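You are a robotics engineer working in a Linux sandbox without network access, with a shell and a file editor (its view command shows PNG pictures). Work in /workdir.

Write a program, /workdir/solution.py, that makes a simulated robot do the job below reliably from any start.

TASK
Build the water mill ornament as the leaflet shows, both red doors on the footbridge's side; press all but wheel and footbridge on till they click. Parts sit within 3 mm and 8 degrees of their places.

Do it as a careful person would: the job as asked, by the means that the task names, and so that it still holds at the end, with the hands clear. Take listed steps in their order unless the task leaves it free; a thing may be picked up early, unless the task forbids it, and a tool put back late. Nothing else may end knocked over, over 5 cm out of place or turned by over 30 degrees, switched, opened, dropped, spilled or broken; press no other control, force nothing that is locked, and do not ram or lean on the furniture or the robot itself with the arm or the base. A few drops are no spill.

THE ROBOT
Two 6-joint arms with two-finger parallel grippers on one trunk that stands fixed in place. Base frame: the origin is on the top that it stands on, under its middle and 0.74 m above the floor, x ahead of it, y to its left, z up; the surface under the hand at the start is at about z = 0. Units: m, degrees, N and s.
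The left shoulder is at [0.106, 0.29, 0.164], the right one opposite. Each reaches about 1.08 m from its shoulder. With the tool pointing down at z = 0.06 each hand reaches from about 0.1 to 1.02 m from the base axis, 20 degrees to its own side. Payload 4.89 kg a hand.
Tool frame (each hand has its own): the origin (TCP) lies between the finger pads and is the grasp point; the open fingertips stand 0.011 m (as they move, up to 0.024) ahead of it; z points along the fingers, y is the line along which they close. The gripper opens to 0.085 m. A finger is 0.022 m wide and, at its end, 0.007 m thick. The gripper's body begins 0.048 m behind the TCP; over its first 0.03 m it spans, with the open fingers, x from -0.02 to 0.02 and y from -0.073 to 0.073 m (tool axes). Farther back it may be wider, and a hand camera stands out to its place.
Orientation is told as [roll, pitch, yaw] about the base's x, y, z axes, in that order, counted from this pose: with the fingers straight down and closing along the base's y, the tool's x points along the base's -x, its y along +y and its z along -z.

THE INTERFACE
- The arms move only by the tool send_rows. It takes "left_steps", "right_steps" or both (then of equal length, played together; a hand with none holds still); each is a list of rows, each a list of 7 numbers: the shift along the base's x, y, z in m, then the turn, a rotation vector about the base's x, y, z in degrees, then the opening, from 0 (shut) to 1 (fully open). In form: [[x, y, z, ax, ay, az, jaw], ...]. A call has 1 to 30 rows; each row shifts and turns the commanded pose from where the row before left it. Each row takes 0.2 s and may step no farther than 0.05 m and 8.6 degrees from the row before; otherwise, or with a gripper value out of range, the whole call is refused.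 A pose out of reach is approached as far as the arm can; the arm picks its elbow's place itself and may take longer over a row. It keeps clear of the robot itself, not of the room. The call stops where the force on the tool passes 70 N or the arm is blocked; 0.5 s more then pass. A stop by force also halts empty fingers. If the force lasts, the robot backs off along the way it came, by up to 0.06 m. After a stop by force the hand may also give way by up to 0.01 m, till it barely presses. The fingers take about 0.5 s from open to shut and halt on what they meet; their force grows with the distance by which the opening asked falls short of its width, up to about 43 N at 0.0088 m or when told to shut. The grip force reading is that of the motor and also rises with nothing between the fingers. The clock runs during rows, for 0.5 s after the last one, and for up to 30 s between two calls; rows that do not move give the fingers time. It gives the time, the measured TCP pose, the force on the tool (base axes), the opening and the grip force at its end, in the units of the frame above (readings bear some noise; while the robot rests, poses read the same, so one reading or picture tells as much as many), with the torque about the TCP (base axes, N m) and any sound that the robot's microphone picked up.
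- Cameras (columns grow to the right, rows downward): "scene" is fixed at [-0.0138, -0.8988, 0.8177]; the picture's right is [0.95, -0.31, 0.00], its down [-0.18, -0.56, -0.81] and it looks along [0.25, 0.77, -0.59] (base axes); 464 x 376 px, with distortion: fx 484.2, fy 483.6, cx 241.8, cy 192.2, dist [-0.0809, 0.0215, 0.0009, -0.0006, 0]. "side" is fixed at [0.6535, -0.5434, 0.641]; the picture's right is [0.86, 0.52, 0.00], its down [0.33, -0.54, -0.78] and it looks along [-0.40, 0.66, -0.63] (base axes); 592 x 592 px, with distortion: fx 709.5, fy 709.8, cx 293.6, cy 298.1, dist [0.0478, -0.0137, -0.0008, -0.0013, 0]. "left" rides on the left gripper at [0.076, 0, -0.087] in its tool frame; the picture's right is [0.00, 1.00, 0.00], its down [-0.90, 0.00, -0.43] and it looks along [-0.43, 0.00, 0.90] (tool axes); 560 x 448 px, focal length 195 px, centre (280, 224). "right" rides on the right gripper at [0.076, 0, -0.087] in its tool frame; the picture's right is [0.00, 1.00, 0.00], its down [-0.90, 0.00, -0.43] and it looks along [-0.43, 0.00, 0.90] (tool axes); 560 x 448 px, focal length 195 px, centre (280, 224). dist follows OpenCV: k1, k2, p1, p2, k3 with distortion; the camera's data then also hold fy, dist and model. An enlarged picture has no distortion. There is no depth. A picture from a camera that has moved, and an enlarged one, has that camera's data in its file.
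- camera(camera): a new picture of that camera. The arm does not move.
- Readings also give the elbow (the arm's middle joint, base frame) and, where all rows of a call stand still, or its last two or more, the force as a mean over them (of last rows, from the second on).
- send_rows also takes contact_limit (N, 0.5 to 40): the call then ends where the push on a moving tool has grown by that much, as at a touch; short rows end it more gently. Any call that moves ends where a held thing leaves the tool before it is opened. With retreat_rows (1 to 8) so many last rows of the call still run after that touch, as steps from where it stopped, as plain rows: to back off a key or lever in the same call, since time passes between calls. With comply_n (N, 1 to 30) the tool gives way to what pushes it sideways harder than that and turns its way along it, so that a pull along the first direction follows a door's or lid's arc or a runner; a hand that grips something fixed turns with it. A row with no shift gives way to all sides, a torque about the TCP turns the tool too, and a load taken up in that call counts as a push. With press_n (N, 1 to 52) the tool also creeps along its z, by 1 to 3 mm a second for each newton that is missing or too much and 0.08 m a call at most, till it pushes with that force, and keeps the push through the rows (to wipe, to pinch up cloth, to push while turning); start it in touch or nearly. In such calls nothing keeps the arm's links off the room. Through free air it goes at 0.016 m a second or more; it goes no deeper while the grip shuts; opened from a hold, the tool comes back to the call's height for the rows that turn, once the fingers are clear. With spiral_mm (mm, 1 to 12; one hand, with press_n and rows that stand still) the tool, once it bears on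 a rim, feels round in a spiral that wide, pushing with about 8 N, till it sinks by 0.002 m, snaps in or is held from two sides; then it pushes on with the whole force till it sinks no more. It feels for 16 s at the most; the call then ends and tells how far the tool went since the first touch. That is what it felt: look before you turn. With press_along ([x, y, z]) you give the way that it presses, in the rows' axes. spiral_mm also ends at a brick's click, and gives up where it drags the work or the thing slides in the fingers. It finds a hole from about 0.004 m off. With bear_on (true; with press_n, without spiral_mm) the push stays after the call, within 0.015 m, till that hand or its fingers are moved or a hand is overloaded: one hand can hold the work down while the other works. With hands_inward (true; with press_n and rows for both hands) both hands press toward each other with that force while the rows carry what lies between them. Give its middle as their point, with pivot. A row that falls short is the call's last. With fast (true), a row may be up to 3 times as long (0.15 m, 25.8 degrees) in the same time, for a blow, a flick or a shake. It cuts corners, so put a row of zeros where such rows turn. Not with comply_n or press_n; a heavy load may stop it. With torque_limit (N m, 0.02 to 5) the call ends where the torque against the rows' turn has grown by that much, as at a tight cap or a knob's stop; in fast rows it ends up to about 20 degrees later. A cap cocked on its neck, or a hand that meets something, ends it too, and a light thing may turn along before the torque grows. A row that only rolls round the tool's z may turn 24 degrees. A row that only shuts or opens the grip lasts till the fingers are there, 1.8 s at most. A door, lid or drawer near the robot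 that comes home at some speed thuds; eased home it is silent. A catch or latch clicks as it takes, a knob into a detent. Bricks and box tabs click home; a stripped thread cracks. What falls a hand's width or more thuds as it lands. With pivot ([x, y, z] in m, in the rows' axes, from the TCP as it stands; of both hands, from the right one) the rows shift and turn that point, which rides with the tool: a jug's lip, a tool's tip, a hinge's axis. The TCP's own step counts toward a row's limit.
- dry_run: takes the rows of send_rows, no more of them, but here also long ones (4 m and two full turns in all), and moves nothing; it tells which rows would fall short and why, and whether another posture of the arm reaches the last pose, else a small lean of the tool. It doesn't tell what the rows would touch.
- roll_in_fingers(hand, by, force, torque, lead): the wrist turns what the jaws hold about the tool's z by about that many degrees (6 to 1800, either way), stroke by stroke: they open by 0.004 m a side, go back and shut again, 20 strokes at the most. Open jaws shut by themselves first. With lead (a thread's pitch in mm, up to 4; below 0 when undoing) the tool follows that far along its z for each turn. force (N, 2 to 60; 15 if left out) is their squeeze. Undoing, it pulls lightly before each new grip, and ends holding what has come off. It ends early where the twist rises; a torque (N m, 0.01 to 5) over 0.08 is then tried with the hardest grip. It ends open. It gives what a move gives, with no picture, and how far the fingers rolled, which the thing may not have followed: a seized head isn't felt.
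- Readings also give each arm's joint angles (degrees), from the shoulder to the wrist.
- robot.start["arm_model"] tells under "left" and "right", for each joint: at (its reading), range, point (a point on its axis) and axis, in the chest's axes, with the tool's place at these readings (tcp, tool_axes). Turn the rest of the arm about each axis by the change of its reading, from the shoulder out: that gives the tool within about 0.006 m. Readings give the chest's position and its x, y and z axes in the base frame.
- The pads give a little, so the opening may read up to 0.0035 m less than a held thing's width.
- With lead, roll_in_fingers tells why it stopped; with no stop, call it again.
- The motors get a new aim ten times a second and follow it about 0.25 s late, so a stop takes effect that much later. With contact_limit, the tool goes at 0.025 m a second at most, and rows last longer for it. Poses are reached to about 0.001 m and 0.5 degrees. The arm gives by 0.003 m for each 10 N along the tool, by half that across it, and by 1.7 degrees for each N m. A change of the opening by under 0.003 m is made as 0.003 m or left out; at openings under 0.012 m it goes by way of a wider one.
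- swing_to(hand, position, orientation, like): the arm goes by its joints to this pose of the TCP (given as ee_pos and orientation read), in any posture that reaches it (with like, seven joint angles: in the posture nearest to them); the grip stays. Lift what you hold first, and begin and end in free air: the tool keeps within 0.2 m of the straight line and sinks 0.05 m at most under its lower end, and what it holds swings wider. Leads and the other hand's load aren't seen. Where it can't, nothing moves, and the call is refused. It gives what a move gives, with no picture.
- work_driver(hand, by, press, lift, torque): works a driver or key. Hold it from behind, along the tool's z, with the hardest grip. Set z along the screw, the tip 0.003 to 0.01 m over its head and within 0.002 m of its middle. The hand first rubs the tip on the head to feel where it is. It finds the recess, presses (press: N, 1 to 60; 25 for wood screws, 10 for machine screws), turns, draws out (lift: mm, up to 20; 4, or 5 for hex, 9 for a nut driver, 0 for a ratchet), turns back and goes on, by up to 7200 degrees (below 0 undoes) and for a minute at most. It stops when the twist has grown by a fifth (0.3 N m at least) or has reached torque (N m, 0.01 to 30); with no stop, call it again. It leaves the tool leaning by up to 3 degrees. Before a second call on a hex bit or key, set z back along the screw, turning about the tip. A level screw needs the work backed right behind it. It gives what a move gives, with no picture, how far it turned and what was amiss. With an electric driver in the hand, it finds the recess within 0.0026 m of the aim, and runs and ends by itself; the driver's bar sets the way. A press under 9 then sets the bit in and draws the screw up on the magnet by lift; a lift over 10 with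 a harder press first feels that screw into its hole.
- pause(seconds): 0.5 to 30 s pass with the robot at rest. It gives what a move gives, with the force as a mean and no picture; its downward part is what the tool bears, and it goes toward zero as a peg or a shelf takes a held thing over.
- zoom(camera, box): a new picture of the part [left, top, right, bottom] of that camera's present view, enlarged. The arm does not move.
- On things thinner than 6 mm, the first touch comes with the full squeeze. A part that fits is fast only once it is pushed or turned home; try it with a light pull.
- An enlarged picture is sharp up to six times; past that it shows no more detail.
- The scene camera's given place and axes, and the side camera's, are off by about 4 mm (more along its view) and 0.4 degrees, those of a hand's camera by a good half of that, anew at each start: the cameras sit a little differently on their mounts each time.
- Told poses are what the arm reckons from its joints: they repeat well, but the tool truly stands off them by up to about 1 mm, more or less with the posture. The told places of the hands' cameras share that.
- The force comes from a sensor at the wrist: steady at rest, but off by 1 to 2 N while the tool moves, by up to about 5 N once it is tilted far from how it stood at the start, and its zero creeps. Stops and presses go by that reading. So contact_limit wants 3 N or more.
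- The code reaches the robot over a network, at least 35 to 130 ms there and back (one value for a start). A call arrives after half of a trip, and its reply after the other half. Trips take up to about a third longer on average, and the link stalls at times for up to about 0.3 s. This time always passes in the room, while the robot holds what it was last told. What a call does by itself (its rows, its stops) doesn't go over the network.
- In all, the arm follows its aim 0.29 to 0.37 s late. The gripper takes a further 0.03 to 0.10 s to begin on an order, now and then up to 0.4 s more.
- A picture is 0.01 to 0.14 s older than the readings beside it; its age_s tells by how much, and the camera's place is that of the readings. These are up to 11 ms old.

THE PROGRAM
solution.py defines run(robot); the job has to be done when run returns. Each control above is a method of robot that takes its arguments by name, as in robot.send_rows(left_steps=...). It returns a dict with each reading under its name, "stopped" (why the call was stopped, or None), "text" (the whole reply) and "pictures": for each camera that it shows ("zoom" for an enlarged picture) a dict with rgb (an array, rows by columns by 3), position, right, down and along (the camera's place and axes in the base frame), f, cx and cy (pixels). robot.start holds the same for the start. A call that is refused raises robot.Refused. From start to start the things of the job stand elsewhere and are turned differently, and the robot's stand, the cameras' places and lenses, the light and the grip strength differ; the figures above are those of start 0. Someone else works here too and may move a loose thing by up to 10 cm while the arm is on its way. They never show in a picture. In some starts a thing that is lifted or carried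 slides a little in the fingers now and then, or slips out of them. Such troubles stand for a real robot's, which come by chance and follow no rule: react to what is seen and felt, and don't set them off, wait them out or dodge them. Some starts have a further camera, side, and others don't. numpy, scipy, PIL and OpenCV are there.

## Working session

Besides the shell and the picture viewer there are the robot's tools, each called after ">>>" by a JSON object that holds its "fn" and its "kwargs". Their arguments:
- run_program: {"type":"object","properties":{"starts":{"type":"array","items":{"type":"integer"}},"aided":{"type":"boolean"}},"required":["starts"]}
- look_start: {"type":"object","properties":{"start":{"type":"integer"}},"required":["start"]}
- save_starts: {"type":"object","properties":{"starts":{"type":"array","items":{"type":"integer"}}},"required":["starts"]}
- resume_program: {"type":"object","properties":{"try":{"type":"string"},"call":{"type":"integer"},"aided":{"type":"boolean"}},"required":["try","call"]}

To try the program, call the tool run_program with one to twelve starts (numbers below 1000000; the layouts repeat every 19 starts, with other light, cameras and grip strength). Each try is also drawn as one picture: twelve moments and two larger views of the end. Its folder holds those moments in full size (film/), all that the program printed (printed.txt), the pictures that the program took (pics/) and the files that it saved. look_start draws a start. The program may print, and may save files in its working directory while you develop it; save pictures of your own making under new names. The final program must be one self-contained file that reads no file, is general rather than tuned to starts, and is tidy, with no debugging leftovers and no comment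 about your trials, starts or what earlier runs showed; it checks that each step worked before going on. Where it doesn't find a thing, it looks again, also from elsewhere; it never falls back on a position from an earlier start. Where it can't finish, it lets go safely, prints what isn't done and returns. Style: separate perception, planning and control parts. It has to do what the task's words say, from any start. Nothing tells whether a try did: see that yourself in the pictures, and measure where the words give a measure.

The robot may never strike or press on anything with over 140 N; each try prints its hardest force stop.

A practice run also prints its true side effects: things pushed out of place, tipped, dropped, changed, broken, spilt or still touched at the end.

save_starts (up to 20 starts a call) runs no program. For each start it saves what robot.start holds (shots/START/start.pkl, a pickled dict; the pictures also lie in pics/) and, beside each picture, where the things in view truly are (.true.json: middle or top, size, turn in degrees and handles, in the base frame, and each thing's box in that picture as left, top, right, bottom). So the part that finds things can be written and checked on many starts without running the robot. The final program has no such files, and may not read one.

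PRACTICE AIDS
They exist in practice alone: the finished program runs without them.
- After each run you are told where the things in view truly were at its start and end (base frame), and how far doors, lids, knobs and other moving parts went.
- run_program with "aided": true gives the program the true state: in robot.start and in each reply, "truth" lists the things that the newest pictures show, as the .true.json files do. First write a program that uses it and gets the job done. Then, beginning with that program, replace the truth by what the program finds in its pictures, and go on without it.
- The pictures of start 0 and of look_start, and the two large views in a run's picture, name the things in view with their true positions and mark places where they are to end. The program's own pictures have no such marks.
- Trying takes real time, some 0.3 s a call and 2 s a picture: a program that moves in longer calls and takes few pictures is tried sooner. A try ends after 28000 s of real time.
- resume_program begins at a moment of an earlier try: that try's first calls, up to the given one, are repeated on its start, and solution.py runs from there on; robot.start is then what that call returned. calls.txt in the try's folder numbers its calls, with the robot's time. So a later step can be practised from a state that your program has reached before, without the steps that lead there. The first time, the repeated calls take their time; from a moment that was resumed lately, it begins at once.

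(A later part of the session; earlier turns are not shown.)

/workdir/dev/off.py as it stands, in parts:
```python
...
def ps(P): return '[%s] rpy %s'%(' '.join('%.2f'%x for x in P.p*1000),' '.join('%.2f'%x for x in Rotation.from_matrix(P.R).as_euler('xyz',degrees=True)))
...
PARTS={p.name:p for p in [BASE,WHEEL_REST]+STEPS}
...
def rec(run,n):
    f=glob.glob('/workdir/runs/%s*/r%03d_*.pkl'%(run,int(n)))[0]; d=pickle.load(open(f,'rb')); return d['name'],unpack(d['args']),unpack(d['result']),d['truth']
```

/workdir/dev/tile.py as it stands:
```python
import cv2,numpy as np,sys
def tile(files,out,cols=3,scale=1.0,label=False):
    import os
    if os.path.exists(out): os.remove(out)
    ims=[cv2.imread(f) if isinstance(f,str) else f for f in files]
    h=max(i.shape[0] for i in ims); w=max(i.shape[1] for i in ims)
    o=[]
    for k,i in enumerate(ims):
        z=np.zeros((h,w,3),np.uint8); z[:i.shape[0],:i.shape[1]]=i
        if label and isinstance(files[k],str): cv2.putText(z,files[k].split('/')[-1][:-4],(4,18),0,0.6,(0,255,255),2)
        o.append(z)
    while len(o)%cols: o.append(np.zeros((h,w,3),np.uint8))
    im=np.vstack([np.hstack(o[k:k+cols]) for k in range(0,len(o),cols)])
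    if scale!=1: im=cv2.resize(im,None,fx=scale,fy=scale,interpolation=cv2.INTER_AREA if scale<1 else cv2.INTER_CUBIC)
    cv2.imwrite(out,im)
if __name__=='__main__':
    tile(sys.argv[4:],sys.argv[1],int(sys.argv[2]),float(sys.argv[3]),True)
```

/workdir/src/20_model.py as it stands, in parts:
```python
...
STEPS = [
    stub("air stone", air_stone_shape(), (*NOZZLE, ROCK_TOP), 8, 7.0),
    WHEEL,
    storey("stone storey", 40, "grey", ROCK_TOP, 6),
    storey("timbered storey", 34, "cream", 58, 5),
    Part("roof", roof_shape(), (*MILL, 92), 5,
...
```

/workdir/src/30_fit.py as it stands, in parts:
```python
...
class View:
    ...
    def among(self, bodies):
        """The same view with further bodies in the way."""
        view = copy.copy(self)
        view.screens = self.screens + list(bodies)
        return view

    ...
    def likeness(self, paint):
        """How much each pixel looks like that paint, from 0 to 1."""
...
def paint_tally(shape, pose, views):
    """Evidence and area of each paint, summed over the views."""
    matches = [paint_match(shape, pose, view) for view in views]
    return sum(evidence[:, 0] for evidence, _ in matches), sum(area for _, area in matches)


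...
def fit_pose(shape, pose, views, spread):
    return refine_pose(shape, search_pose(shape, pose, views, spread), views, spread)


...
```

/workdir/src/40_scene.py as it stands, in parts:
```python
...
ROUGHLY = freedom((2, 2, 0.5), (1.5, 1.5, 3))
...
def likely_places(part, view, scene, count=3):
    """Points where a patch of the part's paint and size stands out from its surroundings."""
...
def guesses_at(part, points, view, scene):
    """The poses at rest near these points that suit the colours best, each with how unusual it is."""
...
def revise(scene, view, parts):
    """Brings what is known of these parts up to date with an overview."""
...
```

```bash
cd /workdir; cat src/80_hands* src/85_job*; cat dev/log.py dev/off.py dev/show.py dev/sub.py dev/mk.sh
```

```text
# ---------------------------------------------------------------------------
# Control: handling
# ---------------------------------------------------------------------------

ENTERED = 2.8 * MM
PRESS_TO_ENTER, PRESS_IN_HAND, PRESS_FROM_ABOVE = (5, 6, 6, 7), (10, 16, 22), (15, 25, 35, 45, 52)


class Hands:
    """Takes parts up, sets them down, puts them on their pegs and presses them home."""

    def __init__(self, eyes):
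        self.eyes, self.mover, self.planner, self.scene = eyes, eyes.mover, eyes.planner, eyes.scene

    @property
    def arm(self):
        return self.mover.arm

    def carry_out(self, move):
        self.grasp(move.part, move.grip)
        if move.part is BASE:
            self.slide_base(move.goal)
        elif move.goal.gap(self.scene.seat(move.part))[0] < MM:
            self.insert(self.scene.poses[BASE].inverse() @ move.goal)
        else:
            self.set_down(move.goal)

    def grasp(self, part, grip):
        self.arm.set_opening(grip.width + 2 * grip.gap)
        self.mover.travel((grip.start @ grip.tool).backed(STANDOFF))
        self.eyes.check_surroundings()
        pose = self.eyes.pinpoint(part, grip.start)
        tool = pose @ grip.tool
        self.arm.move(tool.backed(STANDOFF))
        if self.arm.feel_to(tool.backed(0.012)) or self.arm.feel_to(tool, step=0.002):
            self.arm.move(self.arm.pose.backed(0.7 * MM))
        if self.arm.pose.gap(tool)[0] < 3.5 * MM:
            self.arm.set_opening(0)
            self.mover.load = Load(part, grip, as_gripped(grip, self.arm.pose.inverse() @ pose))
        self.scene.forget(part)
        if not self.holds():
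            self.mover.note_mishap(tool)
            self.let_go(grip)
            raise Setback(f"the {part.name} was not caught")

    def holds(self):
        load = self.mover.load
        return load is not None and -5 <= self.arm.opening_mm - load.grip.width <= 2

    def let_go(self, grip):
        self.mover.load = None
        self.arm.set_opening(grip.width + 2 * grip.gap)
        self.withdraw()

    def withdraw(self):
        self.mover.reach(self.arm.pose.backed(STANDOFF))

    def hover(self, goal):
        """Brings the load over a pose and checks how it sits in the hand."""
        self.arm.move(self.arm.pose.shifted(0.02 * EZ), step=0.005)
        self.mover.travel((goal @ self.mover.load.held.inverse()).shifted(HOVER * EZ))
        if not self.holds():
            raise Setback(f"the {self.mover.load.part.name} slipped from the fingers")
        self.eyes.check_surroundings()
        self.eyes.check_load()

    def lower(self, goal, above):
        """Lowers the load by feel, from that far right above a pose. Returns the tool's pose for it."""
        part, grip, held = self.mover.load
        tool = goal @ held.inverse()
        if not self.planner.has_room(part, grip, tool):
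            raise Setback(f"the {part.name} sits badly in the fingers")
        self.arm.move(tool.shifted(HOVER * EZ))
        if not self.arm.feel_to(tool.shifted(above * EZ)):
            self.arm.trim(tool.shifted(above * EZ))
            self.arm.feel_to(tool.shifted(-3 * MM * EZ), step=0.001, limit=3.5)
        return tool

    def set_down(self, goal):
        part, grip, _ = self.mover.load
        self.hover(goal)
        tool = self.lower(goal, 4 * MM)
        if self.arm.pose.p[2] > tool.p[2] + 7 * MM:
            self.mover.note_mishap(tool)
            raise Setback(f"something lies where the {part.name} was to go")
        self.scene.place(part, goal)
        self.let_go(grip)

    def insert(self, seat):
        """Puts the load on its seat (given in the base's frame) and presses as hard as the grip allows."""
        part, grip, _ = self.mover.load
        clicks = self.mover.rig.clicks
        clicked = lambda: part.push and self.mover.rig.clicks > clicks
        for searching in (False, True, True):
            self.hover(self.scene.poses[BASE] @ seat)
            base = self.eyes.pinpoint(BASE, self.scene.poses[BASE])
            self.scene.place(BASE, self.scene.lying_flat(base))
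            tool = self.lower(base @ seat, (part.lead + 2.5) * MM)
            height = lambda: self.arm.pose.p[2] - tool.p[2]
            entered = lambda: height() < ENTERED or clicked()
            if height() < (part.lead + 4) * MM:
                self.arm.press(PRESS_TO_ENTER, entered)
                if searching:
                    self.arm.press([8], entered, spiral_mm=2.5)
                if part.push:
                    self.arm.press(PRESS_IN_HAND, lambda: clicked() or height() < -2 * MM)
            if entered():
                break
        else:
            self.mover.note_mishap(tool)
            raise Setback(f"the {part.name} does not go onto its seat")
        if clicked():
            self.scene.clicked.add(part)
        self.scene.place(part, self.scene.poses[BASE] @ seat)
        self.let_go(grip)

    def press_home(self, part):
        """Presses a seated part with the fingertips until it clicks."""
        self.eyes.use(self.planner.pressing_pose(part)[0])
        _, tool = self.planner.pressing_pose(part)
        pose, clicks = self.scene.poses[part], self.mover.rig.clicks
        self.arm.set_opening(part.push.opening)
        self.mover.travel(tool.backed(STANDOFF))
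        tool = tool.shifted(self.eyes.pinpoint(part, pose).p - pose.p)
        self.arm.move(tool.backed(STANDOFF))
        self.mover.reach(tool.backed(6 * MM))
        if self.arm.feel_to(tool.shifted(-4 * MM * EZ), step=0.001):
            self.arm.press(PRESS_FROM_ABOVE, lambda: self.mover.rig.clicks > clicks or self.arm.pose.gap(tool)[0] > 6 * MM)
        if self.mover.rig.clicks > clicks:
            self.scene.clicked.add(part)
        self.withdraw()
        if part not in self.scene.clicked:
            self.mover.note_mishap(tool)
            raise Setback(f"the {part.name} did not click")

    def slide_base(self, goal):
        """Takes the base, barely lifted, to the goal or as far as it goes freely."""
        _, grip, held = self.mover.load
        way = [pose @ held.inverse() for pose in level_way(self.arm.pose @ held, goal)]
        try:
            self.arm.move(way[0].shifted(4 * MM * EZ), step=0.001)
            for tool in way[1:]:
                if self.arm.feel_to(tool.shifted(4 * MM * EZ), limit=12):
                    break
        finally:
            self.arm.feel_to(self.arm.pose.shifted(-6 * MM * EZ), step=0.001, limit=12)
            self.let_go(grip)

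    def empty(self):
        """Frees the hand after a setback."""
        if self.holds():
            self.eyes.survey()
        if self.holds():
            self.set_down(self.planner.way_down(self.mover.load))
        self.mover.load = None

    def give_up(self):
        """Lowers whatever is still held until it rests, and lets go of it."""
        if self.holds():
            self.arm.feel_to(Pose((*self.arm.pose.p[:2], 0.0), self.arm.pose.R))
            self.let_go(self.mover.load.grip)
# ---------------------------------------------------------------------------
# The job
# ---------------------------------------------------------------------------

MOVES_PER_STEP, SETBACKS_PER_STEP = 8, 10


class Builder:
    """Works through the leaflet's steps in their order."""

    def __init__(self, robot):
        self.scene = Scene()
        self.planner = Planner(self.scene)
        self.mover = Mover(robot, self.planner)
        self.eyes = Eyes(self.mover)
        self.hands = Hands(self.eyes)

    @property
    def left_to_do(self):
        return [part for part in STEPS if part not in self.scene.built]

    def build(self):
        setbacks = collections.Counter()
        while max(setbacks.values(), default=0) < SETBACKS_PER_STEP:
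            try:
                if self.take_step():
                    return
            except Setback as setback:
                print(f"Setback: {setback}.")
                setbacks[len(self.scene.built)] += 1
                self.scene.exact.clear()

    def take_step(self):
        """Looks round and does the next thing. Returns whether the ornament is finished."""
        if self.scene.board is None:
            self.eyes.first_look()
        self.hands.empty()
        self.eyes.survey()
        if BASE not in self.scene.poses:
            raise Setback("the base is not in sight")
        if not self.left_to_do:
            return self.check_loose_parts()
        if self.planner.base_is_borne(self.scene.poses[BASE], 5 * MM):
            self.build_in(self.left_to_do[0])
        else:
            self.make_move(self.planner.base_move)
        return False

    def make_move(self, plan):
        """Plans until the part to be moved is known exactly and the right hand is at work, then moves it."""
        for _ in range(MOVES_PER_STEP):
            move = plan()
            if move.part not in self.scene.exact:
                self.eyes.inspect(move.part)
            elif move.hand != self.planner.hand:
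                self.eyes.use(move.hand)
            else:
                return self.hands.carry_out(move)
        raise Setback("the plan does not settle")

    def build_in(self, part):
        for _ in range(MOVES_PER_STEP):
            if part not in self.scene.clicked:
                self.eyes.inspect(part)
                if not self.scene.is_seated(part):
                    self.make_move(lambda: self.planner.next_move(part))
                    continue
                if part.push:
                    self.hands.press_home(part)
            self.scene.built.append(part)
            print(f"The {part.name} is on.")
            return
        raise Setback(f"the {part.name} is still not in its place")

    def check_loose_parts(self):
        """The parts that do not click could have been jogged since they were put on."""
        self.eyes.inspect(BASE)
        for part in [part for part in STEPS if not part.push]:
            self.scene.built.remove(part)
            self.build_in(part)
        return True

    def finish(self):
        try:
            self.hands.give_up()
            self.mover.park(self.planner.hand)
        except Setback as setback:
            print(f"Could not clear the hand: {setback}.")
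        names = ", ".join(part.name for part in self.left_to_do)
        print(f"Not done: {names}." if names else "The water mill is built.")


def run(robot):
    builder = Builder(robot)
    builder.build()
    builder.finish()
import pickle, time, traceback
np.set_printoptions(suppress=True,linewidth=200,precision=2)
_LOG=open('log.txt','w'); _RIG=[None]; _N=[0]; _CALLS=[0]
_TN={'base':'ornament rock base','stone storey':'stone mill storey','timbered storey':'timbered mill storey','roof':'mill roof','wheel':'mill wheel','air stone':'air stone','green plant':'green plastic plant','red plant':'red plastic plant','wheel rest':'wooden wheel rest'}
def _log(*a):
    print('%d/%.0f'%(_CALLS[0],_RIG[0].readings['t']) if _RIG[0] else '',*a,file=_LOG,flush=True)
def _ps(P): return 'None' if P is None else '[%s|%s]'%(' '.join('%.1f'%x for x in P.p*1000),' '.join('%.1f'%x for x in Rotation.from_matrix(P.R).as_euler('xyz',degrees=True)))
def _d(A,B):
    if A is None or B is None: return 'None'
    return 'd[%s|%s]'%(' '.join('%.1f'%x for x in (B.p-A.p)*1000),' '.join('%.1f'%x for x in Rotation.from_matrix(B.R@A.R.T).as_rotvec(degrees=True)))
def _truth(part,P):
    t=[x for x in _RIG[0].readings.get('truth',[]) if x['name']==_TN.get(part.name,part.name)]
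    if not t: return ''
    if P is None: return 'T%s'%t[0]['centre']
    return 'T-err%s tilt%s yaw%s'%(np.round((P(part.shape.middle)-t[0]['centre'])*1000,1),t[0]['tilt'],t[0]['yaw'])
def _shape_name(s):
    for p in [BASE,WHEEL_REST]+STEPS:
        if p.shape is s: return p.name
    for k in range(87):
        if k in _OPEN and gripper_shape(k) is s: return k
_OPEN=set()
def _pack(x):
    if isinstance(x,View): return ('View',dict(jpg=cv2.imencode('.jpg',x.rgb[:,:,::-1],[cv2.IMWRITE_JPEG_QUALITY,97,cv2.IMWRITE_JPEG_SAMPLING_FACTOR,cv2.IMWRITE_JPEG_SAMPLING_FACTOR_444])[1],f=x.f,cx=x.centre[0]+.5,cy=x.centre[1]+.5,tool=_pack(x.tool),mount=_pack(x.tool.inverse()@x.camera),tint=x.tint,screens=[(_shape_name(s),_pack(P)) for s,P in x.screens]))
    if isinstance(x,Pose): return ('Pose',(x.p,x.R))
    if isinstance(x,Part): return ('Part',x.name)
    if isinstance(x,Scene): return ('Scene',dict(board=_pack(x.board),leaflet=_pack(x.leaflet),clutter=[s.corners for s,_ in x.clutter],poses={p.name:_pack(P) for p,P in x.poses.items()},built=[p.name for p in x.built],clicked=[p.name for p in x.clicked]))
    if isinstance(x,(list,tuple)): return ('list',[_pack(y) for y in x])
    return ('raw',x)
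def _record(name,tell):
    f=globals()[name]
    def g(*a):
        _N[0]+=1; n=_N[0]; args=_pack(a); t0=time.process_time(); before=[copy.copy(x.poses) for x in a if isinstance(x,Scene)]; r=None
        try:
            r=f(*a); _log('#%d'%n,name,tell(r,*a,*before),'%.1fs'%(time.process_time()-t0)); return r
        finally: pickle.dump(dict(name=name,args=args,result=_pack(r),truth=_RIG[0].readings.get('truth')),open('r%03d_%s.pkl'%(n,name),'wb'))
    globals()[name]=g
def _tell_revise(r,sc,v,parts,before):
    return ' '.join('%s:%s%s %s'%(p.name,'moved ' if p in before else '',_ps(sc.poses.get(p)),_truth(p,sc.poses.get(p))) for p in parts if (p not in sc.poses or p not in before or (before[p] is not sc.poses[p] and p not in sc.built)))
def _q(part,P,views): return '' if P is None else 'sh%.2f ag%.2f'%(refine_pose(part.shape,P,views,freedom(.05,.05),(0.15,))[1],agreement(part.shape,P,views))
_record('revise',_tell_revise)
_record('mount_from_base',lambda r,sc,vs,m,b:'%s %s %s'%(_d(m,r[0]),_ps(r[1]),r[2]))
_record('identify',lambda r,p,vs,sc,b:'%s n%d %s sure=%s %s %s %s'%(p.name,len(vs),_ps(r[0]),r[1],_d(b[p],r[0]),_q(p,r[0],vs),_truth(p,r[0])))
_record('pinpoint',lambda r,p,P,v:'%s %s %s %s'%(p.name,_d(P,r),_q(p,r,[v]),_truth(p,r)))
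_record('place_in_hand',lambda r,p,H,v:'%s %s %s %s'%(p.name,_d(v.tool@H,v.tool@r),_q(p,v.tool@r,[v]),_truth(p,v.tool@r)))
def _wrap(cls,name,before=None,after=None):
    f=getattr(cls,name)
    def g(self,*a,**k):
        if before: before(self,*a,**k)
        t0=time.process_time(); r=f(self,*a,**k); self._dt=time.process_time()-t0
        if after: after(self,r,*a,**k)
        return r
    setattr(cls,name,g)
def _called(self,r,control,**k):
    _RIG[0]=self; _CALLS[0]+=1
    for h in HANDS: _OPEN.add(round(self.readings[h+'_opening']/MM))
    extra=[l for l in r['text'].split('\n') if l.startswith(('heard','the right tool','the left tool')) or 'short' in l or (l.startswith('stopped') and 'as much as was asked' not in l)]
    if extra: _log('   !',extra)
_wrap(Rig,'call',after=_called)
_F=lambda a:np.array(a.rig.readings[a.hand+'_contact_force'])
_wrap(Arm,'feel_to',after=lambda s,r,goal,**k:(r or np.linalg.norm(s.pose.p-goal.p)>0.0007 or k) and _log('   feel',r,'off',(s.pose.p-goal.p)*1000,'F',_F(s),k.get('step','')))
_wrap(Arm,'trim',after=lambda s,r,goal:_log('   trim',_d(goal,s.pose)))
_wrap(Arm,'press',before=lambda s,*a,**k:(setattr(s,'_p0',s.pose),setattr(s,'_c0',_CALLS[0])),after=lambda s,r,f,e,**k:s._c0!=_CALLS[0] and _log('   press',f,k or '','n%d'%(_CALLS[0]-s._c0-1),_d(s._p0,s.pose),'F',_F(s)))
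_wrap(Arm,'set_opening',after=lambda s,r,o:o==0 and _log('   shut',s.rig.readings[s.hand+'_opening'],s.rig.readings[s.hand+'_finger_force'],'F',_F(s)))
_lean=lambda T:angle_between(T.R[:,2],-EZ)
_wrap(Hands,'carry_out',before=lambda s,m:_log('MOVE',m.part.name,m.hand,'cost %.1f lean %.0f/%.0f w%.0f gap%.1f'%(m.cost,_lean(m.grip.start@m.grip.tool),_lean(m.goal@m.grip.tool),m.grip.width,m.grip.gap),'tip',m.grip.tool.backed(-fingertip(m.grip.width*MM)).p*1000,'to',_ps(m.goal)))
_wrap(Hands,'press_home',before=lambda s,p:_log('PRESS',p.name,'misfit',np.multiply(s.scene.misfit(p),(1000,1))))
_wrap(Scene,'is_seated',after=lambda s,r,p:s.misfit(p)[0]<0.02 and _log('   seated',r,_d(s.seat(p),s.poses[p])))
for _n in ('next_move','base_move','way_down'): _wrap(Planner,_n,after=lambda s,r,*a:s._dt>3 and _log('   plan %.1fs'%s._dt))
def _sb(self,*a):
    Exception.__init__(self,*a); _log('SETBACK',*a,'@',' < '.join(f.name for f in traceback.extract_stack()[-2:-7:-1]))
Setback.__init__=_sb
_run=run
def run(robot):
    try: _run(robot)
    finally: _log('END cpu %.0f'%time.process_time())
import sys,glob,json,os
src=''.join(open(f).read()+'\n\n' for f in sorted(glob.glob('/workdir/src/[0-8]*.py')))
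exec(compile(src,'src','exec'))
np.set_printoptions(suppress=True,linewidth=170,precision=4)
from tile import tile
def draw(view,items,scale=1,color=(255,0,255)):
    im=cv2.resize(view.rgb[:,:,::-1].copy(),None,fx=scale,fy=scale,interpolation=cv2.INTER_CUBIC)
    for shape,pose in items:
        p=Probes(shape,pose,view,0.001)
        if not len(p.index): continue
        o,m=p.nearest(np.zeros(len(p.index)),0.0002)
        for u,mm in zip(p.at,m): cv2.circle(im,tuple(int(round(x*16)) for x in (u+.5)*scale-.5),12,(0,255,0) if mm>.3 else color,-1,cv2.LINE_AA,4)
    return im
import pickle
def load(f):
    d=pickle.load(open(glob.glob(f)[0],'rb')); T=Pose(*d['tool']); return View(d,T,T.inverse()@Pose(*d['cam']),d.get('tint',(0,0)))
def ps(P): return '[%s] rpy %s'%(' '.join('%.2f'%x for x in P.p*1000),' '.join('%.2f'%x for x in Rotation.from_matrix(P.R).as_euler('xyz',degrees=True)))
def PP(p,rpy): return Pose(np.array(p)*MM,Rotation.from_euler('xyz',rpy,degrees=True).as_matrix())
def unroll(v,P,r,L,name):
    # picture resampled on the plane through the axis that faces the camera, and on the near mantle line
    e=P.inverse()(v.camera.p); u=unit(e*[1,1,0]); w=np.cross(EZ,u)
    z=np.arange(-3,L+3,0.04); s=np.arange(-r-2,r+2,0.04)
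    Z,S=np.meshgrid(z,s); H=np.sqrt(np.maximum(r*r-S*S,0))
    pts=P((Z[...,None]*EZ+S[...,None]*w+H[...,None]*u)*MM)
    im=sample(v.rgb,v.pixels(pts))[:,:,::-1].copy(); im=np.clip(im*1.5,0,255).astype(np.uint8)
    for k in range(-2,int(L)+3):
        x=int((k+3)/0.04); cv2.line(im,(x,0),(x,14 if k%5 else 30),(0,255,255),1)
        cv2.line(im,(x,im.shape[0]//2-4),(x,im.shape[0]//2+4),(0,255,255),1)
    for k in (-r,r): y=int((k+r+2)/0.04); cv2.line(im,(0,y),(60,y),(0,255,255),1); cv2.line(im,(im.shape[1]-60,y),(im.shape[1],y),(0,255,255),1)
    return im
PARTS={p.name:p for p in [BASE,WHEEL_REST]+STEPS}
def unpack(x):
    k,d=x
    if k=='View':
        pic=dict(d,rgb=cv2.imdecode(d['jpg'],1)[:,:,::-1].copy())
        return View(pic,unpack(d['tool']),unpack(d['mount']),d['tint'],[(PARTS[n].shape if n in PARTS else gripper_shape(85 if n is None else n),unpack(P)) for n,P in d['screens']])
    if k=='Pose': return Pose(*d)
    if k=='Part': return PARTS[d]
    if k=='Scene':
        sc=Scene(); sc.board=unpack(d['board']); sc.leaflet=unpack(d['leaflet']); sc.clutter=[(Shape([Solid(c/MM)],spacing=6.0),Pose()) for c in d['clutter']]
        sc.poses={PARTS[n]:unpack(P) for n,P in d['poses'].items()}; sc.built=[PARTS[n] for n in d['built']]; sc.clicked={PARTS[n] for n in d['clicked']}; return sc
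    if k=='list': return [unpack(y) for y in d]
    return d
def rec(run,n):
    f=glob.glob('/workdir/runs/%s*/r%03d_*.pkl'%(run,int(n)))[0]; d=pickle.load(open(f,'rb')); return d['name'],unpack(d['args']),unpack(d['result']),d['truth']
from off import *
def pics(run,n):
    name,a,r,t=rec(run,n)
    if name=='identify': ims=[draw(v,[(a[0].shape,r[0] or a[2].poses[a[0]])]) for v in a[1]]
    elif name=='pinpoint': ims=[draw(a[2],[(a[0].shape,r or a[1])])]
    elif name=='place_in_hand': ims=[draw(a[2],[(a[0].shape,a[2].tool@r)])]
    elif name=='revise': revise(*a); ims=[draw(a[1],a[0].parts())]
    elif name=='mount_from_base':
        for v in a[1]: v.camera=v.tool@(r[0] if r else a[2])
        ims=[draw(v,[(BASE.shape,r[1] if r else a[0].poses[BASE])]) for v in a[1]]
    for im in ims: cv2.putText(im,'%s %s'%(n,name),(4,18),0,0.6,(0,255,255),2)
    return ims
if __name__=='__main__':
    ims=[i for n in sys.argv[2:] for i in pics(sys.argv[1],n)]
    cols=min(len(ims),3 if len(ims)!=4 else 2); tile(ims,'/workdir/view/a.png',cols,min(1,1400/(cols*ims[0].shape[1])))
import glob
def sub(f,a,b):
    f=glob.glob('/workdir/src/%s*'%f)[0] if not f.startswith('/') else f
    s=open(f).read(); assert s.count(a)==1,(f,s.count(a),a); open(f,'w').write(s.replace(a,b))
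def between(f,a,z,b):
    f=glob.glob('/workdir/src/%s*'%f)[0] if not f.startswith('/') else f
    s=open(f).read(); assert s.count(a)==1,(f,s.count(a),a); i=s.index(a); j=s.index(z,i) if z else len(s); open(f,'w').write(s[:i]+b+s[j:])
#!/bin/bash
cd /workdir; python3 - "$@" <<'P'
import glob,sys
parts=[open(f).read().rstrip('\n') for f in sorted(glob.glob('src/[0-9]*.py'))+sys.argv[1:]]
open('solution.py','w').write(parts[0]+'\n\n'+'\n\n\n'.join(parts[1:])+'\n')
P
python3 -c "import solution"
```

```bash
cd /workdir; cut -c1-260 runs/016_start2/log.txt | head -130
```

```text
9/11 #1 revise base:[306.8 53.1 11.6|0.4 -1.3 -89.8] T-err[5.6 4.  2.5] tilt0 yaw-90.0 0.5s
18/32 #2 mount_from_base d[0.1 -1.2 3.7|0.0 -0.0 0.3] [306.0 51.1 9.0|-0.0 0.1 -90.1] True 1.3s
18/32 #3 revise wheel rest:[286.1 -144.2 6.9|-2.1 2.1 -179.9] T-err[ 1.3  2.9 -2.2] tilt0 yaw-90.0 air stone:[498.8 85.7 16.4|87.1 -52.4 -143.7] T-err[0.7 0.8 0.7] tilt90 yaw-145.0 wheel:[284.5 -147.4 43.5|1.4 1.9 -90.2] T-err[ 0.5  0.6 -3.5] tilt0 yaw-90.0 st
23/53 #4 identify air stone n2 [498.7 85.5 16.4|89.6 -49.2 -143.3] sure=True d[-0.1 -0.2 0.0|0.7 -3.5 2.3] sh0.46 ag0.79 T-err[0.2 0.3 0.4] tilt90 yaw-145.0 0.5s
23/53 MOVE air stone right cost 7.7 lean 45/45 w14 gap5.0 tip [ 0.   -3.13 11.8 ] to [455.7 72.4 9.0|0.0 0.0 30.0]
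29/68 #5 pinpoint air stone d[-1.9 0.9 0.0|-0.0 -0.0 -1.8] sh0.50 ag0.63 T-err[-1.4  1.4  0.4] tilt90 yaw-145.0 0.1s
31/73    feel False off [-1.    0.78  0.25] F [-1.   1.2  0.9] 
32/76    feel False off [ 0.2  -0.47 -0.13] F [-0.9  1.2  0.8] 0.002
33/77    shut 0.0136 48.4 F [-0.9  1.2  0.9]
38/88 #6 place_in_hand air stone d[-0.5 1.0 -3.4|-0.1 0.0 0.1] sh0.61 ag0.63 T-err[0.5 0.  1.8] tilt0 yaw-74.0 0.1s
43/95    trim d[0.7 0.2 -0.2|0.1 0.4 0.0]
45/98    feel True off [0.58 0.26 4.51] F [0.8 1.8 0.3] 0.001
47/104    feel False off [ 0.56 -0.33 -0.84] F [ 1.   1.6 -0.9] 
51/110 #7 identify air stone n2 [456.0 73.0 9.0|0.0 0.0 -10.4] sure=False d[0.4 0.5 0.0|0.0 0.0 -40.4] sh0.45 ag0.77 T-err[0.  0.9 0. ] tilt0 yaw-74.0 0.6s
53/113 #8 identify air stone n3 [456.1 73.0 9.0|-0.0 0.0 -11.8] sure=False d[0.4 0.6 0.0|-0.0 0.0 -41.8] sh0.47 ag0.80 T-err[0.1 1.  0. ] tilt0 yaw-74.0 0.7s
55/118 #9 identify air stone n4 [456.2 73.0 9.0|0.1 0.0 -9.2] sure=True d[0.5 0.6 0.0|0.0 0.1 -39.2] sh0.50 ag0.84 T-err[0.2 1.  0. ] tilt0 yaw-74.0 1.0s
55/118 MOVE air stone right cost 1.6 lean 0/0 w14 gap5.0 tip [ 0. -0.  5.] to [327.8 -21.0 26.9|-0.1 0.0 -150.1]
59/130    feel False off [ 0.07 -0.51  0.62] F [0.  0.1 0.6] 
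61/130 #10 pinpoint air stone d[-0.1 -0.2 0.0|-0.0 0.0 0.5] sh0.61 ag0.83 T-err[0.1 0.8 0. ] tilt0 yaw-74.0 0.1s
63/135    feel False off [0.59 0.01 0.61] F [-0.2  0.6  0.8] 
64/138    feel False off [-0.9   0.39  0.01] F [0.4 0.4 0.6] 0.002
65/139    shut 0.014 48.9 F [0.  0.  0.7]
70/148 #11 place_in_hand air stone d[0.0 0.0 0.0|0.0 0.0 0.0] sh0.42 ag0.57 T-err[-0.3  0.8 -0.4] tilt1 yaw-65.0 0.1s
71/148 #12 pinpoint base d[1.3 -1.4 2.0|0.6 -0.2 0.1] sh0.41 ag0.58 T-err[ 6.1 -0.4  2. ] tilt0 yaw-90.0 0.2s
76/155    trim d[-0.5 0.1 -0.0|0.0 -0.1 -0.0]
78/158    feel True off [0.26 0.24 9.39] F [0.3 0.4 0.9] 0.001
83/166    press (5, 6, 6, 7)  n4 d[0.1 0.1 0.0|0.0 0.0 0.0] F [-0.7 -0.4  3.7]
87/172    press (10, 16, 22)  n3 d[-0.5 -0.4 0.0|0.0 -0.1 -0.0] F [1.1 0.9 3.2]
90/180    feel False off [ 0.   -0.47  0.73] F [-0.4  0.7  0.5] 
92/180 #13 place_in_hand air stone d[0.0 0.0 0.0|0.0 0.0 0.0] sh0.42 ag0.58 T-err[ 0.2 -0.1 -0.3] tilt1 yaw-66.0 0.1s
93/180 #14 pinpoint base d[0.4 -0.0 1.9|0.5 -0.4 -0.0] sh0.42 ag0.56 T-err[ 5.3 -1.7  2. ] tilt0 yaw-90.0 0.1s
95/183    trim d[-0.1 0.1 -0.2|-0.2 -0.1 -0.0]
97/186    feel True off [-0.06  0.    9.19] F [-0.2  0.6  0.4] 0.001
102/194    press (5, 6, 6, 7)  n4 d[0.1 0.1 0.0|0.0 0.0 0.0] F [-0.2  0.4  3.3]
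103/199    ! ['the right tool went since the first touch: [-0.0016, 0.0017, -0.0069]', 'stopped in row 4 (right hand): it sank and bears again, or is held from two sides; the commanded pose is now the measured one']
104/201    press [8] {'spiral_mm': 2.5} n1 d[-1.7 2.1 -7.0|0.5 -0.4 -0.0] F [-0.3  0.5  3.1]
107/205    ! ['heard: snap']
108/207    press (10, 16, 22)  n3 d[0.3 -0.1 -1.2|-0.0 0.1 0.0] F [-0.1  0.3  3.7]
116/219 #15 revise  0.2s
116/219 #16 revise  0.5s
120/226 #17 identify wheel n2 [284.2 -146.4 46.4|0.2 -0.0 -90.0] sure=True d[-0.3 1.0 2.9|-1.9 1.2 0.2] sh0.29 ag0.76 T-err[ 0.2  1.6 -0.6] tilt0 yaw-90.0 0.8s
120/226 MOVE wheel right cost 1.1 lean 0/0 w19 gap5.0 tip [0. 0. 9.] to [325.4 19.1 60.8|0.0 0.0 -90.0]
124/234 #18 pinpoint wheel d[0.3 -0.5 -0.0|0.0 0.0 -0.0] sh0.34 ag0.78 T-err[ 0.5  1.1 -0.6] tilt0 yaw-90.0 0.1s
126/239    feel False off [ 0.6  -0.27 -0.3 ] F [-0.1  0.6  0.6] 
127/241    feel False off [-0.04  0.22  0.1 ] F [-0.3  0.7  0.8] 0.002
128/243    shut 0.0181 49.2 F [0.1 0.3 1.7]
133/251 #19 place_in_hand wheel d[0.0 0.0 0.0|0.0 0.0 0.0] sh0.18 ag0.42 T-err[ 0.1 -0.2 -0.5] tilt0 yaw-90.0 0.1s
134/251 #20 pinpoint base d[-1.0 2.0 0.2|0.2 -0.0 -0.1] sh0.52 ag0.67 T-err[4.4 0.2 0.2] tilt0 yaw-90.0 0.2s
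136/254    feel False off [0.44 0.17 0.73] F [0.3 0.  0.6] 
137/256    trim d[0.2 0.1 -0.5|-0.1 0.0 0.2]
139/261    feel True off [-0.36 -0.33  2.83] F [0.4 0.5 1.3] 0.001
141/267    feel False off [-0.25  0.13  0.8 ] F [ 0.1  0.1 -0.3] 
145/272 #21 identify wheel n2 [323.8 20.1 59.0|1.0 -10.2 -89.8] sure=True d[-0.6 -0.8 -1.8|-10.2 -1.0 0.4] sh0.27 ag0.77 T-err[-0.2  0.1 -2. ] tilt0 yaw-90.0 0.7s
145/272    seated True d[-0.6 -0.8 -1.8|-10.2 -1.0 0.4]
150/276 #22 revise  0.2s
150/276 #23 revise  0.5s
154/284 #24 identify stone storey n2 [353.1 281.7 9.0|-0.0 0.0 -174.3] sure=True d[-0.9 -0.8 -1.1|0.1 -0.3 -0.1] sh0.41 ag0.92 T-err[ 0.1  0.8 -0.5] tilt0 yaw-174.0 1.0s
154/284 MOVE stone storey right cost 1.4 lean 0/0 w50 gap5.0 tip [0. 0. 7.] to [324.4 83.0 27.0|0.0 0.0 -90.1]
160/299 #25 pinpoint stone storey d[0.3 -0.3 -0.0|0.0 0.0 0.1] sh0.58 ag0.87 T-err[ 0.4  0.4 -0.5] tilt0 yaw-174.0 0.1s
163/307    feel False off [0.66 0.04 0.24] F [0.3 0.4 0.7] 0.002
164/308    shut 0.05 48.4 F [0.1 0.3 0.6]
168/324    feel False off [-0.14  0.56  0.58] F [0.3 0.1 0. ] 
170/324 #26 place_in_hand stone storey d[0.0 0.0 0.0|0.0 0.0 0.0] sh0.32 ag0.74 T-err[ 0.2  0.6 -0.9] tilt0 yaw-90.0 0.1s
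171/324 #27 pinpoint base d[0.2 0.7 -0.5|0.8 -0.4 -0.1] sh0.55 ag0.62 T-err[ 4.4  0.5 -0.4] tilt0 yaw-90.0 0.1s
176/331    trim d[-0.4 0.3 -0.8|-0.0 0.4 0.2]
178/335    feel True off [-0.21  0.03  4.11] F [0.  0.6 0.9] 0.001
182/341    press (10, 16, 22)  n3 d[-0.3 -0.4 0.0|0.0 0.1 -0.5] F [0.2 0.2 0.9]
184/347    feel False off [ 0.9  -0.54  0.12] F [ 0.6  0.2 -0.4] 
188/352 #28 identify stone storey n2 [323.5 83.5 28.3|-0.5 0.2 -90.4] sure=True d[-1.0 0.3 1.3|0.2 0.5 -0.2] sh0.53 ag0.90 T-err[-0.3  0.5 -0.2] tilt0 yaw-90.0 1.4s
188/352    seated True d[-1.0 0.3 1.3|0.2 0.5 -0.2]
188/352 PRESS stone storey misfit [1.64 0.59]
189/355    shut 0.0 39.5 F [0.2 0.1 0.2]
191/359 #29 pinpoint stone storey d[-0.1 -0.2 -0.0|0.0 -0.0 -0.1] sh0.53 ag0.84 T-err[-0.4  0.3 -0.2] tilt0 yaw-90.0 0.1s
195/368    feel True off [-0.3   0.36  4.17] F [0.2 0.1 1.7] 0.001
198/373    ! ['heard: snap']
199/374    press (15, 25, 35, 45, 52)  n3 d[-0.5 -0.9 -1.1|-0.4 0.4 -0.3] F [ 0.  -1.   3.1]
206/382 #30 revise  0.1s
206/382 #31 revise  0.6s
210/391 #32 identify timbered storey n2 [436.4 254.3 9.0|0.0 0.1 -46.2] sure=True d[-1.6 -0.6 1.1|0.8 0.4 0.2] sh0.46 ag0.76 T-err[ 0.3  0.2 -0.5] tilt0 yaw-46.0 0.9s
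210/391 MOVE timbered storey right cost 1.3 lean 0/0 w50 gap5.0 tip [2.  0.  5.5] to [324.5 83.2 67.0|0.0 0.0 -90.2]
215/400 #33 pinpoint timbered storey d[0.2 -0.8 -0.0|-0.0 -0.0 0.1] sh0.60 ag0.68 T-err[ 0.5 -0.6 -0.5] tilt0 yaw-46.0 0.1s
217/406    feel False off [ 0.15  0.59 -0.37] F [-0.1  0.2  1. ] 
218/408    feel False off [ 0.05 -0.02  0.43] F [ 0.2 -0.3  0.5] 0.002
219/409    shut 0.05 48.8 F [0.4 0.2 0.8]
222/417    feel False off [ 0.09 -0.48 -0.52] F [0.2 0.4 0.1] 
224/417 #34 place_in_hand timbered storey d[0.0 0.0 0.0|0.0 0.0 0.0] sh0.27 ag0.67 T-err[ 0.5 -0.3 -1. ] tilt0 yaw-90.0 0.1s
225/417 #35 pinpoint base d[0.0 0.3 0.7|0.5 0.1 0.1] sh0.52 ag0.67 T-err[4.4 0.6 0.7] tilt0 yaw-90.0 0.1s
227/421    feel False off [ 0.04 -0.09  0.78] F [ 0.5 -0.4  0.2] 
227/421    trim d[0.0 -0.1 0.8|-0.0 -0.0 0.0]
229/425    feel True off [ 0.14 -0.09  2.98] F [ 0.1 -0.6  1.6] 0.001
233/431    press (10, 16, 22)  n3 d[-0.4 -0.1 0.0|0.0 0.1 0.0] F [ 0.  -0.2  1.2]
235/438    feel False off [-0.44  0.71  0.8 ] F [-0.1 -0.6 -0.1] 
240/451 #36 identify timbered storey n2 [323.1 82.6 66.6|-0.8 0.2 -90.2] sure=True d[-1.4 -0.7 -0.4|0.2 0.8 -0.1] sh0.46 ag0.83 T-err[-0.7 -0.4 -1.9] tilt0 yaw-90.0 1.2s
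240/451    seated True d[-1.4 -0.7 -0.4|0.2 0.8 -0.1]
240/451 PRESS timbered storey misfit [1.62 0.81]
241/454    shut 0.0 37.9 F [ 0.7 -0.4  0.2]
244/462 #37 pinpoint timbered storey d[1.0 0.7 -0.0|-0.0 -0.0 -0.0] sh0.50 ag0.86 T-err[ 0.3  0.3 -1.9] tilt0 yaw-90.0 0.1s
248/471    feel True off [-0.12  0.53  5.95] F [ 0.1 -0.2  0.9] 0.001
251/476    ! ['heard: snap']
252/477    press (15, 25, 35, 45, 52)  n3 d[-0.4 -1.5 -1.2|0.0 0.3 -0.5] F [-0.2 -1.1  3.3]
259/485 #38 revise  0.1s
259/485 #39 revise  0.5s
263/494 #40 identify roof n2 [433.9 168.6 9.0|-0.0 0.0 -90.2] sure=True d[-1.0 -0.2 -0.8|-0.9 -0.0 -0.3] sh0.41 ag0.90 T-err[-0.1  0.6  0. ] tilt0 yaw-90.0 0.8s
263/494 MOVE roof right cost 1.2 lean 0/0 w52 gap5.0 tip [ 0. -0.  6.] to [324.6 83.3 101.0|0.0 0.0 -90.1]
266/505    feel False off [-0.29 -0.45 -0.83] F [ 0.  -0.7  1.1] 
268/505 #41 pinpoint roof d[0.6 -0.8 0.0|0.0 0.0 0.2] sh0.59 ag0.95 T-err[ 0.5 -0.3  0. ] tilt0 yaw-90.0 0.1s
270/510    feel False off [ 0.3   0.08 -0.64] F [-0.5 -0.4  1.1] 
271/512    feel False off [-0.9   0.27  0.46] F [ 0.3 -0.5  0.5] 0.002
272/514    shut 0.0519 48.5 F [-0.6  0.5  3. ]
277/521 #42 place_in_hand roof d[0.0 0.0 0.0|0.0 0.0 0.0] sh0.36 ag0.91 T-err[-0.2 -0.1  0.2] tilt0 yaw-90.0 0.1s
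278/521 #43 pinpoint base d[0.2 0.4 0.2|0.3 0.1 -0.1] sh0.46 ag0.60 T-err[4.6 0.8 0.2] tilt0 yaw-90.0 0.2s
283/527    trim d[0.1 -0.8 -0.1|0.3 0.4 0.1]
285/532    feel True off [0.31 0.14 4.01] F [ 0.1 -0.7  1.5] 0.001
289/538    press (10, 16, 22)  n3 d[-0.4 -0.5 -0.1|-0.1 0.0 -0.3] F [ 0.1 -0.7  0.9]
295/548 #44 identify roof n2 [323.6 82.2 99.9|-1.2 -0.4 -90.7] sure=True d[-1.2 -1.3 -1.1|-0.3 1.2 -0.5] sh0.31 ag0.88 T-err[ 0.  -0.7 -3.1] tilt0 yaw-90.0 0.9s
295/548    seated True d[-1.2 -1.3 -1.1|-0.3 1.2 -0.5]
295/548 PRESS roof misfit [2.09 1.35]
296/551    shut 0.0 38.9 F [ 0.7 -0.8  0.3]
299/559 #45 pinpoint roof d[1.1 1.0 0.0|-0.0 0.0 -0.1] sh0.42 ag0.95 T-err[ 1.1  0.3 -3.1] tilt0 yaw-90.0 0.1s
301/565    feel False off [ 0.16 -1.26 -0.01] F [ 0.4 -0.4  0.9] 
303/568    feel True off [ 0.16 -0.66  6.59] F [ 0.2 -0.5  1.8] 0.001
306/572    ! ['heard: snap']
307/574    press (15, 25, 35, 45, 52)  n3 d[-0.5 -0.3 -1.4|-0.2 0.3 0.0] F [2.  1.  3.2]
308/578    feel False off [-1.05 -0.52 -0.4 ] F [ 0.4 -0.2 -0.2] 
313/581 #46 revise  0.1s
313/581 #47 revise  0.3s
320/600 #48 identify chimney pot n2 [377.5 395.1 6.3|-122.5 38.6 63.0] sure=False d[16.9 -3.8 0.2|40.8 120.6 -105.4] sh0.12 ag0.28 T-err[ 25.6 539.  -14.4] tilt88 yaw102.0 0.6s
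323/613    feel False off [-0.85  0.68 -0.06] F [ 0.2 -0.3  0.7] 
324/613 #49 identify chimney pot n3 [379.2 393.0 6.9|87.7 37.4 -102.8] sure=False d[18.6 -5.8 0.9|-5.7 2.6 174.4] sh0.06 ag0.35 T-err[ 26.4 538.2  -8.8] tilt88 yaw102.0 0.8s
327/619 #50 identify chimney pot n4 [380.9 394.0 6.9|87.7 37.5 -103.9] sure=False d[20.3 -4.9 0.8|-5.6 2.6 173.3] sh0.06 ag0.44 T-err[ 28.2 539.3  -8.8] tilt88 yaw102.0 1.0s
```

```bash
cd /workdir/dev; OMP_NUM_THREADS=1 python3 show.py 016_start2 48; grep '!!' p1.out | cut -c1-300
```

```text
29 !!cal3 bas(1.6 1/7) d54/7 air(1.1 0/0) air(7.1 30/60) air(1.6 0/0) whe(1.2 1/0) sto(1.2 0/0) tim(1.2 0/0) roo(1.6 0/0) chi(6.9 43/45) chi(1.6 0/0) foo(1.7 0/0) gre(1.2 0/0) gre(7.8 45/52) gre(4.0 15/15) press:r7 red(7.8 45/52) red(4.1 15/15) 19s
31 air(7.1 30/60) air(1.6 0/0) whe(1.1 0/0) !!SETBACK no clear path ['    else: go(T)', '          ~~^^^', '  File "/workdir/dev/p1.py", line 18, in go', '    try: path=pl.crossing(cur[0],T,op,load)'] 3s
```

View /workdir/view/a.png

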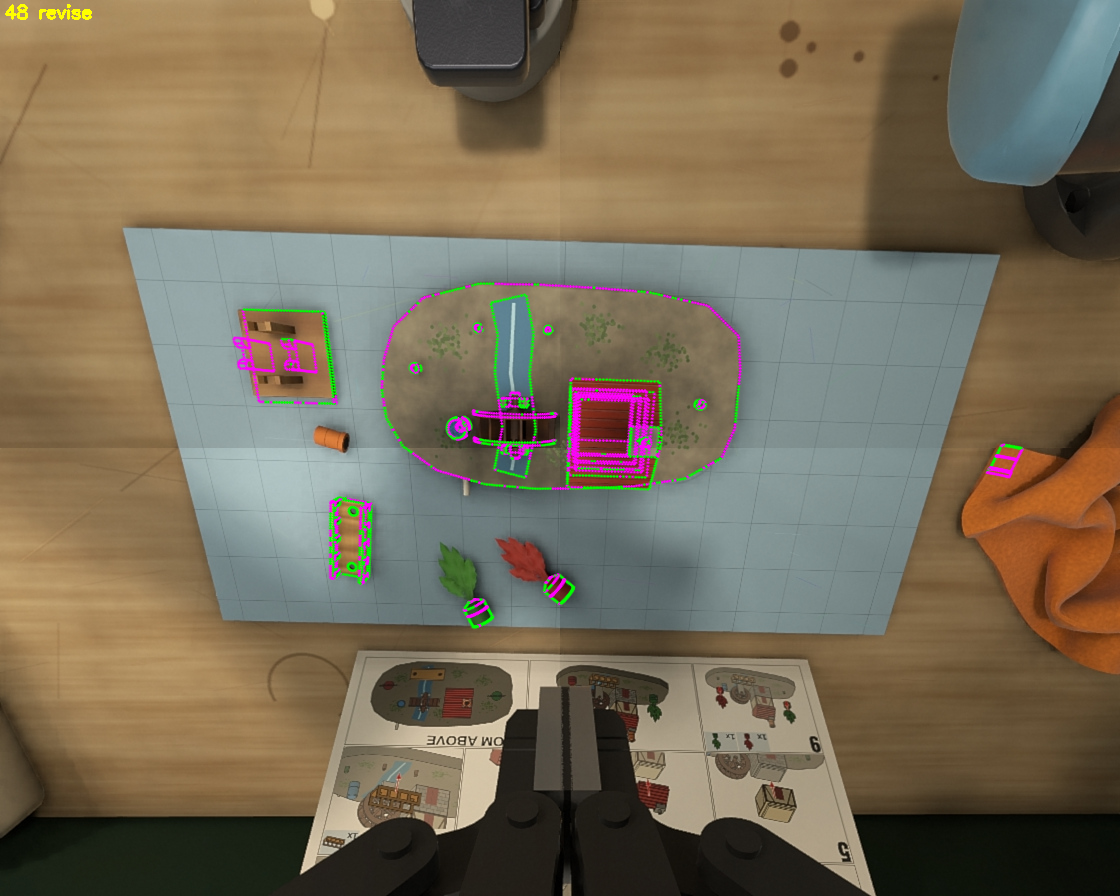

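```bash
cd /workdir/dev; sed -i "s#runs/%s\*/r%03d#runs/%s/r%03d#" off.py; cat > g1.py <<'E'
from off import *
pot=PARTS['chimney pot']
ims=[]
for run in ('016_start2','016_start27','016_start18'):
    name,a,r,t=rec(run,3)
    sc,v,parts=a
    print(run,[x['centre'] for x in t if 'pot' in x['name']], 'clutter',[(s.low,s.high) for s,_ in sc.clutter])
    revise(sc,v,[p for p in parts if STEPS.index(p)<5 or 0] if 0 else [p for p in parts if p.name in('wheel rest','air stone','wheel','stone storey','timbered storey','roof')])
    vv=v.among(sc.parts())
    pts=likely_places(pot,vv,sc); print(pts)
    for g in guesses_at(pot,pts,vv,sc):
        P,sh=fit_pose(pot.shape,g.pose,[vv],ROUGHLY); e,ar=np.sum(paint_tally(pot.shape,P,[vv]),1)
        print(ps(P),'share %.2f ev %.0f area %.0f'%(sh,e*1e6,ar*1e6))
    ims.append(np.hstack([v.rgb[:,:,::-1],np.uint8(np.dstack([v.likeness('orange')]*3)*255)]))
tile(ims,'/workdir/view/a.png',1,0.55)
E
OMP_NUM_THREADS=1 python3 g1.py
```

```text
016_start2 [[0.342, -0.143, 0.016]] clutter [(array([0.3148, 0.3872, 0.0022]), array([0.5787, 0.6575, 0.0925]))]
[[ 0.3418 -0.1417  0.0165]
 [ 0.3654  0.3908  0.0165]
 [ 0.4212  0.3792  0.0165]]
[360.82 401.03 7.33] rpy 86.03 39.30 75.52 share 0.12 ev 303 area 308
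[367.66 396.48 0.54] rpy -1.52 -0.46 60.54 share 0.14 ev 279 area 309
[352.50 -137.56 16.51] rpy 87.11 35.71 -73.73 share 0.36 ev 199 area 307
[422.62 384.01 0.70] rpy 8.79 -3.99 17.14 share 0.15 ev 97 area 286
[412.57 386.11 7.58] rpy 88.83 35.15 82.63 share 0.07 ev 72 area 325
016_start27 [[0.251, -0.133, 0.016]] clutter [(array([0.2125, 0.3823, 0.0021]), array([0.4611, 0.6429, 0.0923]))]
[[ 0.2522 -0.1339  0.0165]
 [ 0.2632  0.3886  0.0165]
 [ 0.2907  0.3792  0.0165]]
[276.01 394.19 6.09] rpy 87.23 39.17 -97.49 share 0.20 ev 187 area 316
[265.10 394.30 0.77] rpy -0.20 0.65 -10.34 share 0.15 ev 276 area 310
[294.95 386.46 -0.79] rpy 0.04 -1.52 -14.77 share 0.07 ev 235 area 309
[289.73 391.30 7.46] rpy 85.79 39.72 62.24 share 0.06 ev 243 area 323
[255.52 -121.66 15.79] rpy 91.31 36.44 -15.93 share 0.31 ev 166 area 338
016_start18 [[0.393, -0.066, 0.016]] clutter [(array([ 0.2161,  0.3313, -0.0014]), array([0.465 , 0.6015, 0.0887]))]
[[ 0.3969 -0.0666  0.0165]
 [ 0.2639  0.3362  0.0165]
 [ 0.2844  0.329   0.0165]]
[276.69 340.51 7.63] rpy 91.20 38.14 -93.55 share 0.16 ev 181 area 313
[265.45 339.98 -1.51] rpy -0.23 1.42 60.11 share 0.12 ev 208 area 311
[289.83 335.21 1.14] rpy 2.33 1.32 -12.54 share 0.05 ev 242 area 302
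[281.65 342.04 6.87] rpy 89.28 37.72 69.84 share 0.07 ev 261 area 313
[395.01 -67.10 9.13] rpy 3.11 -0.99 -166.45 share 0.22 ev 198 area 267
```

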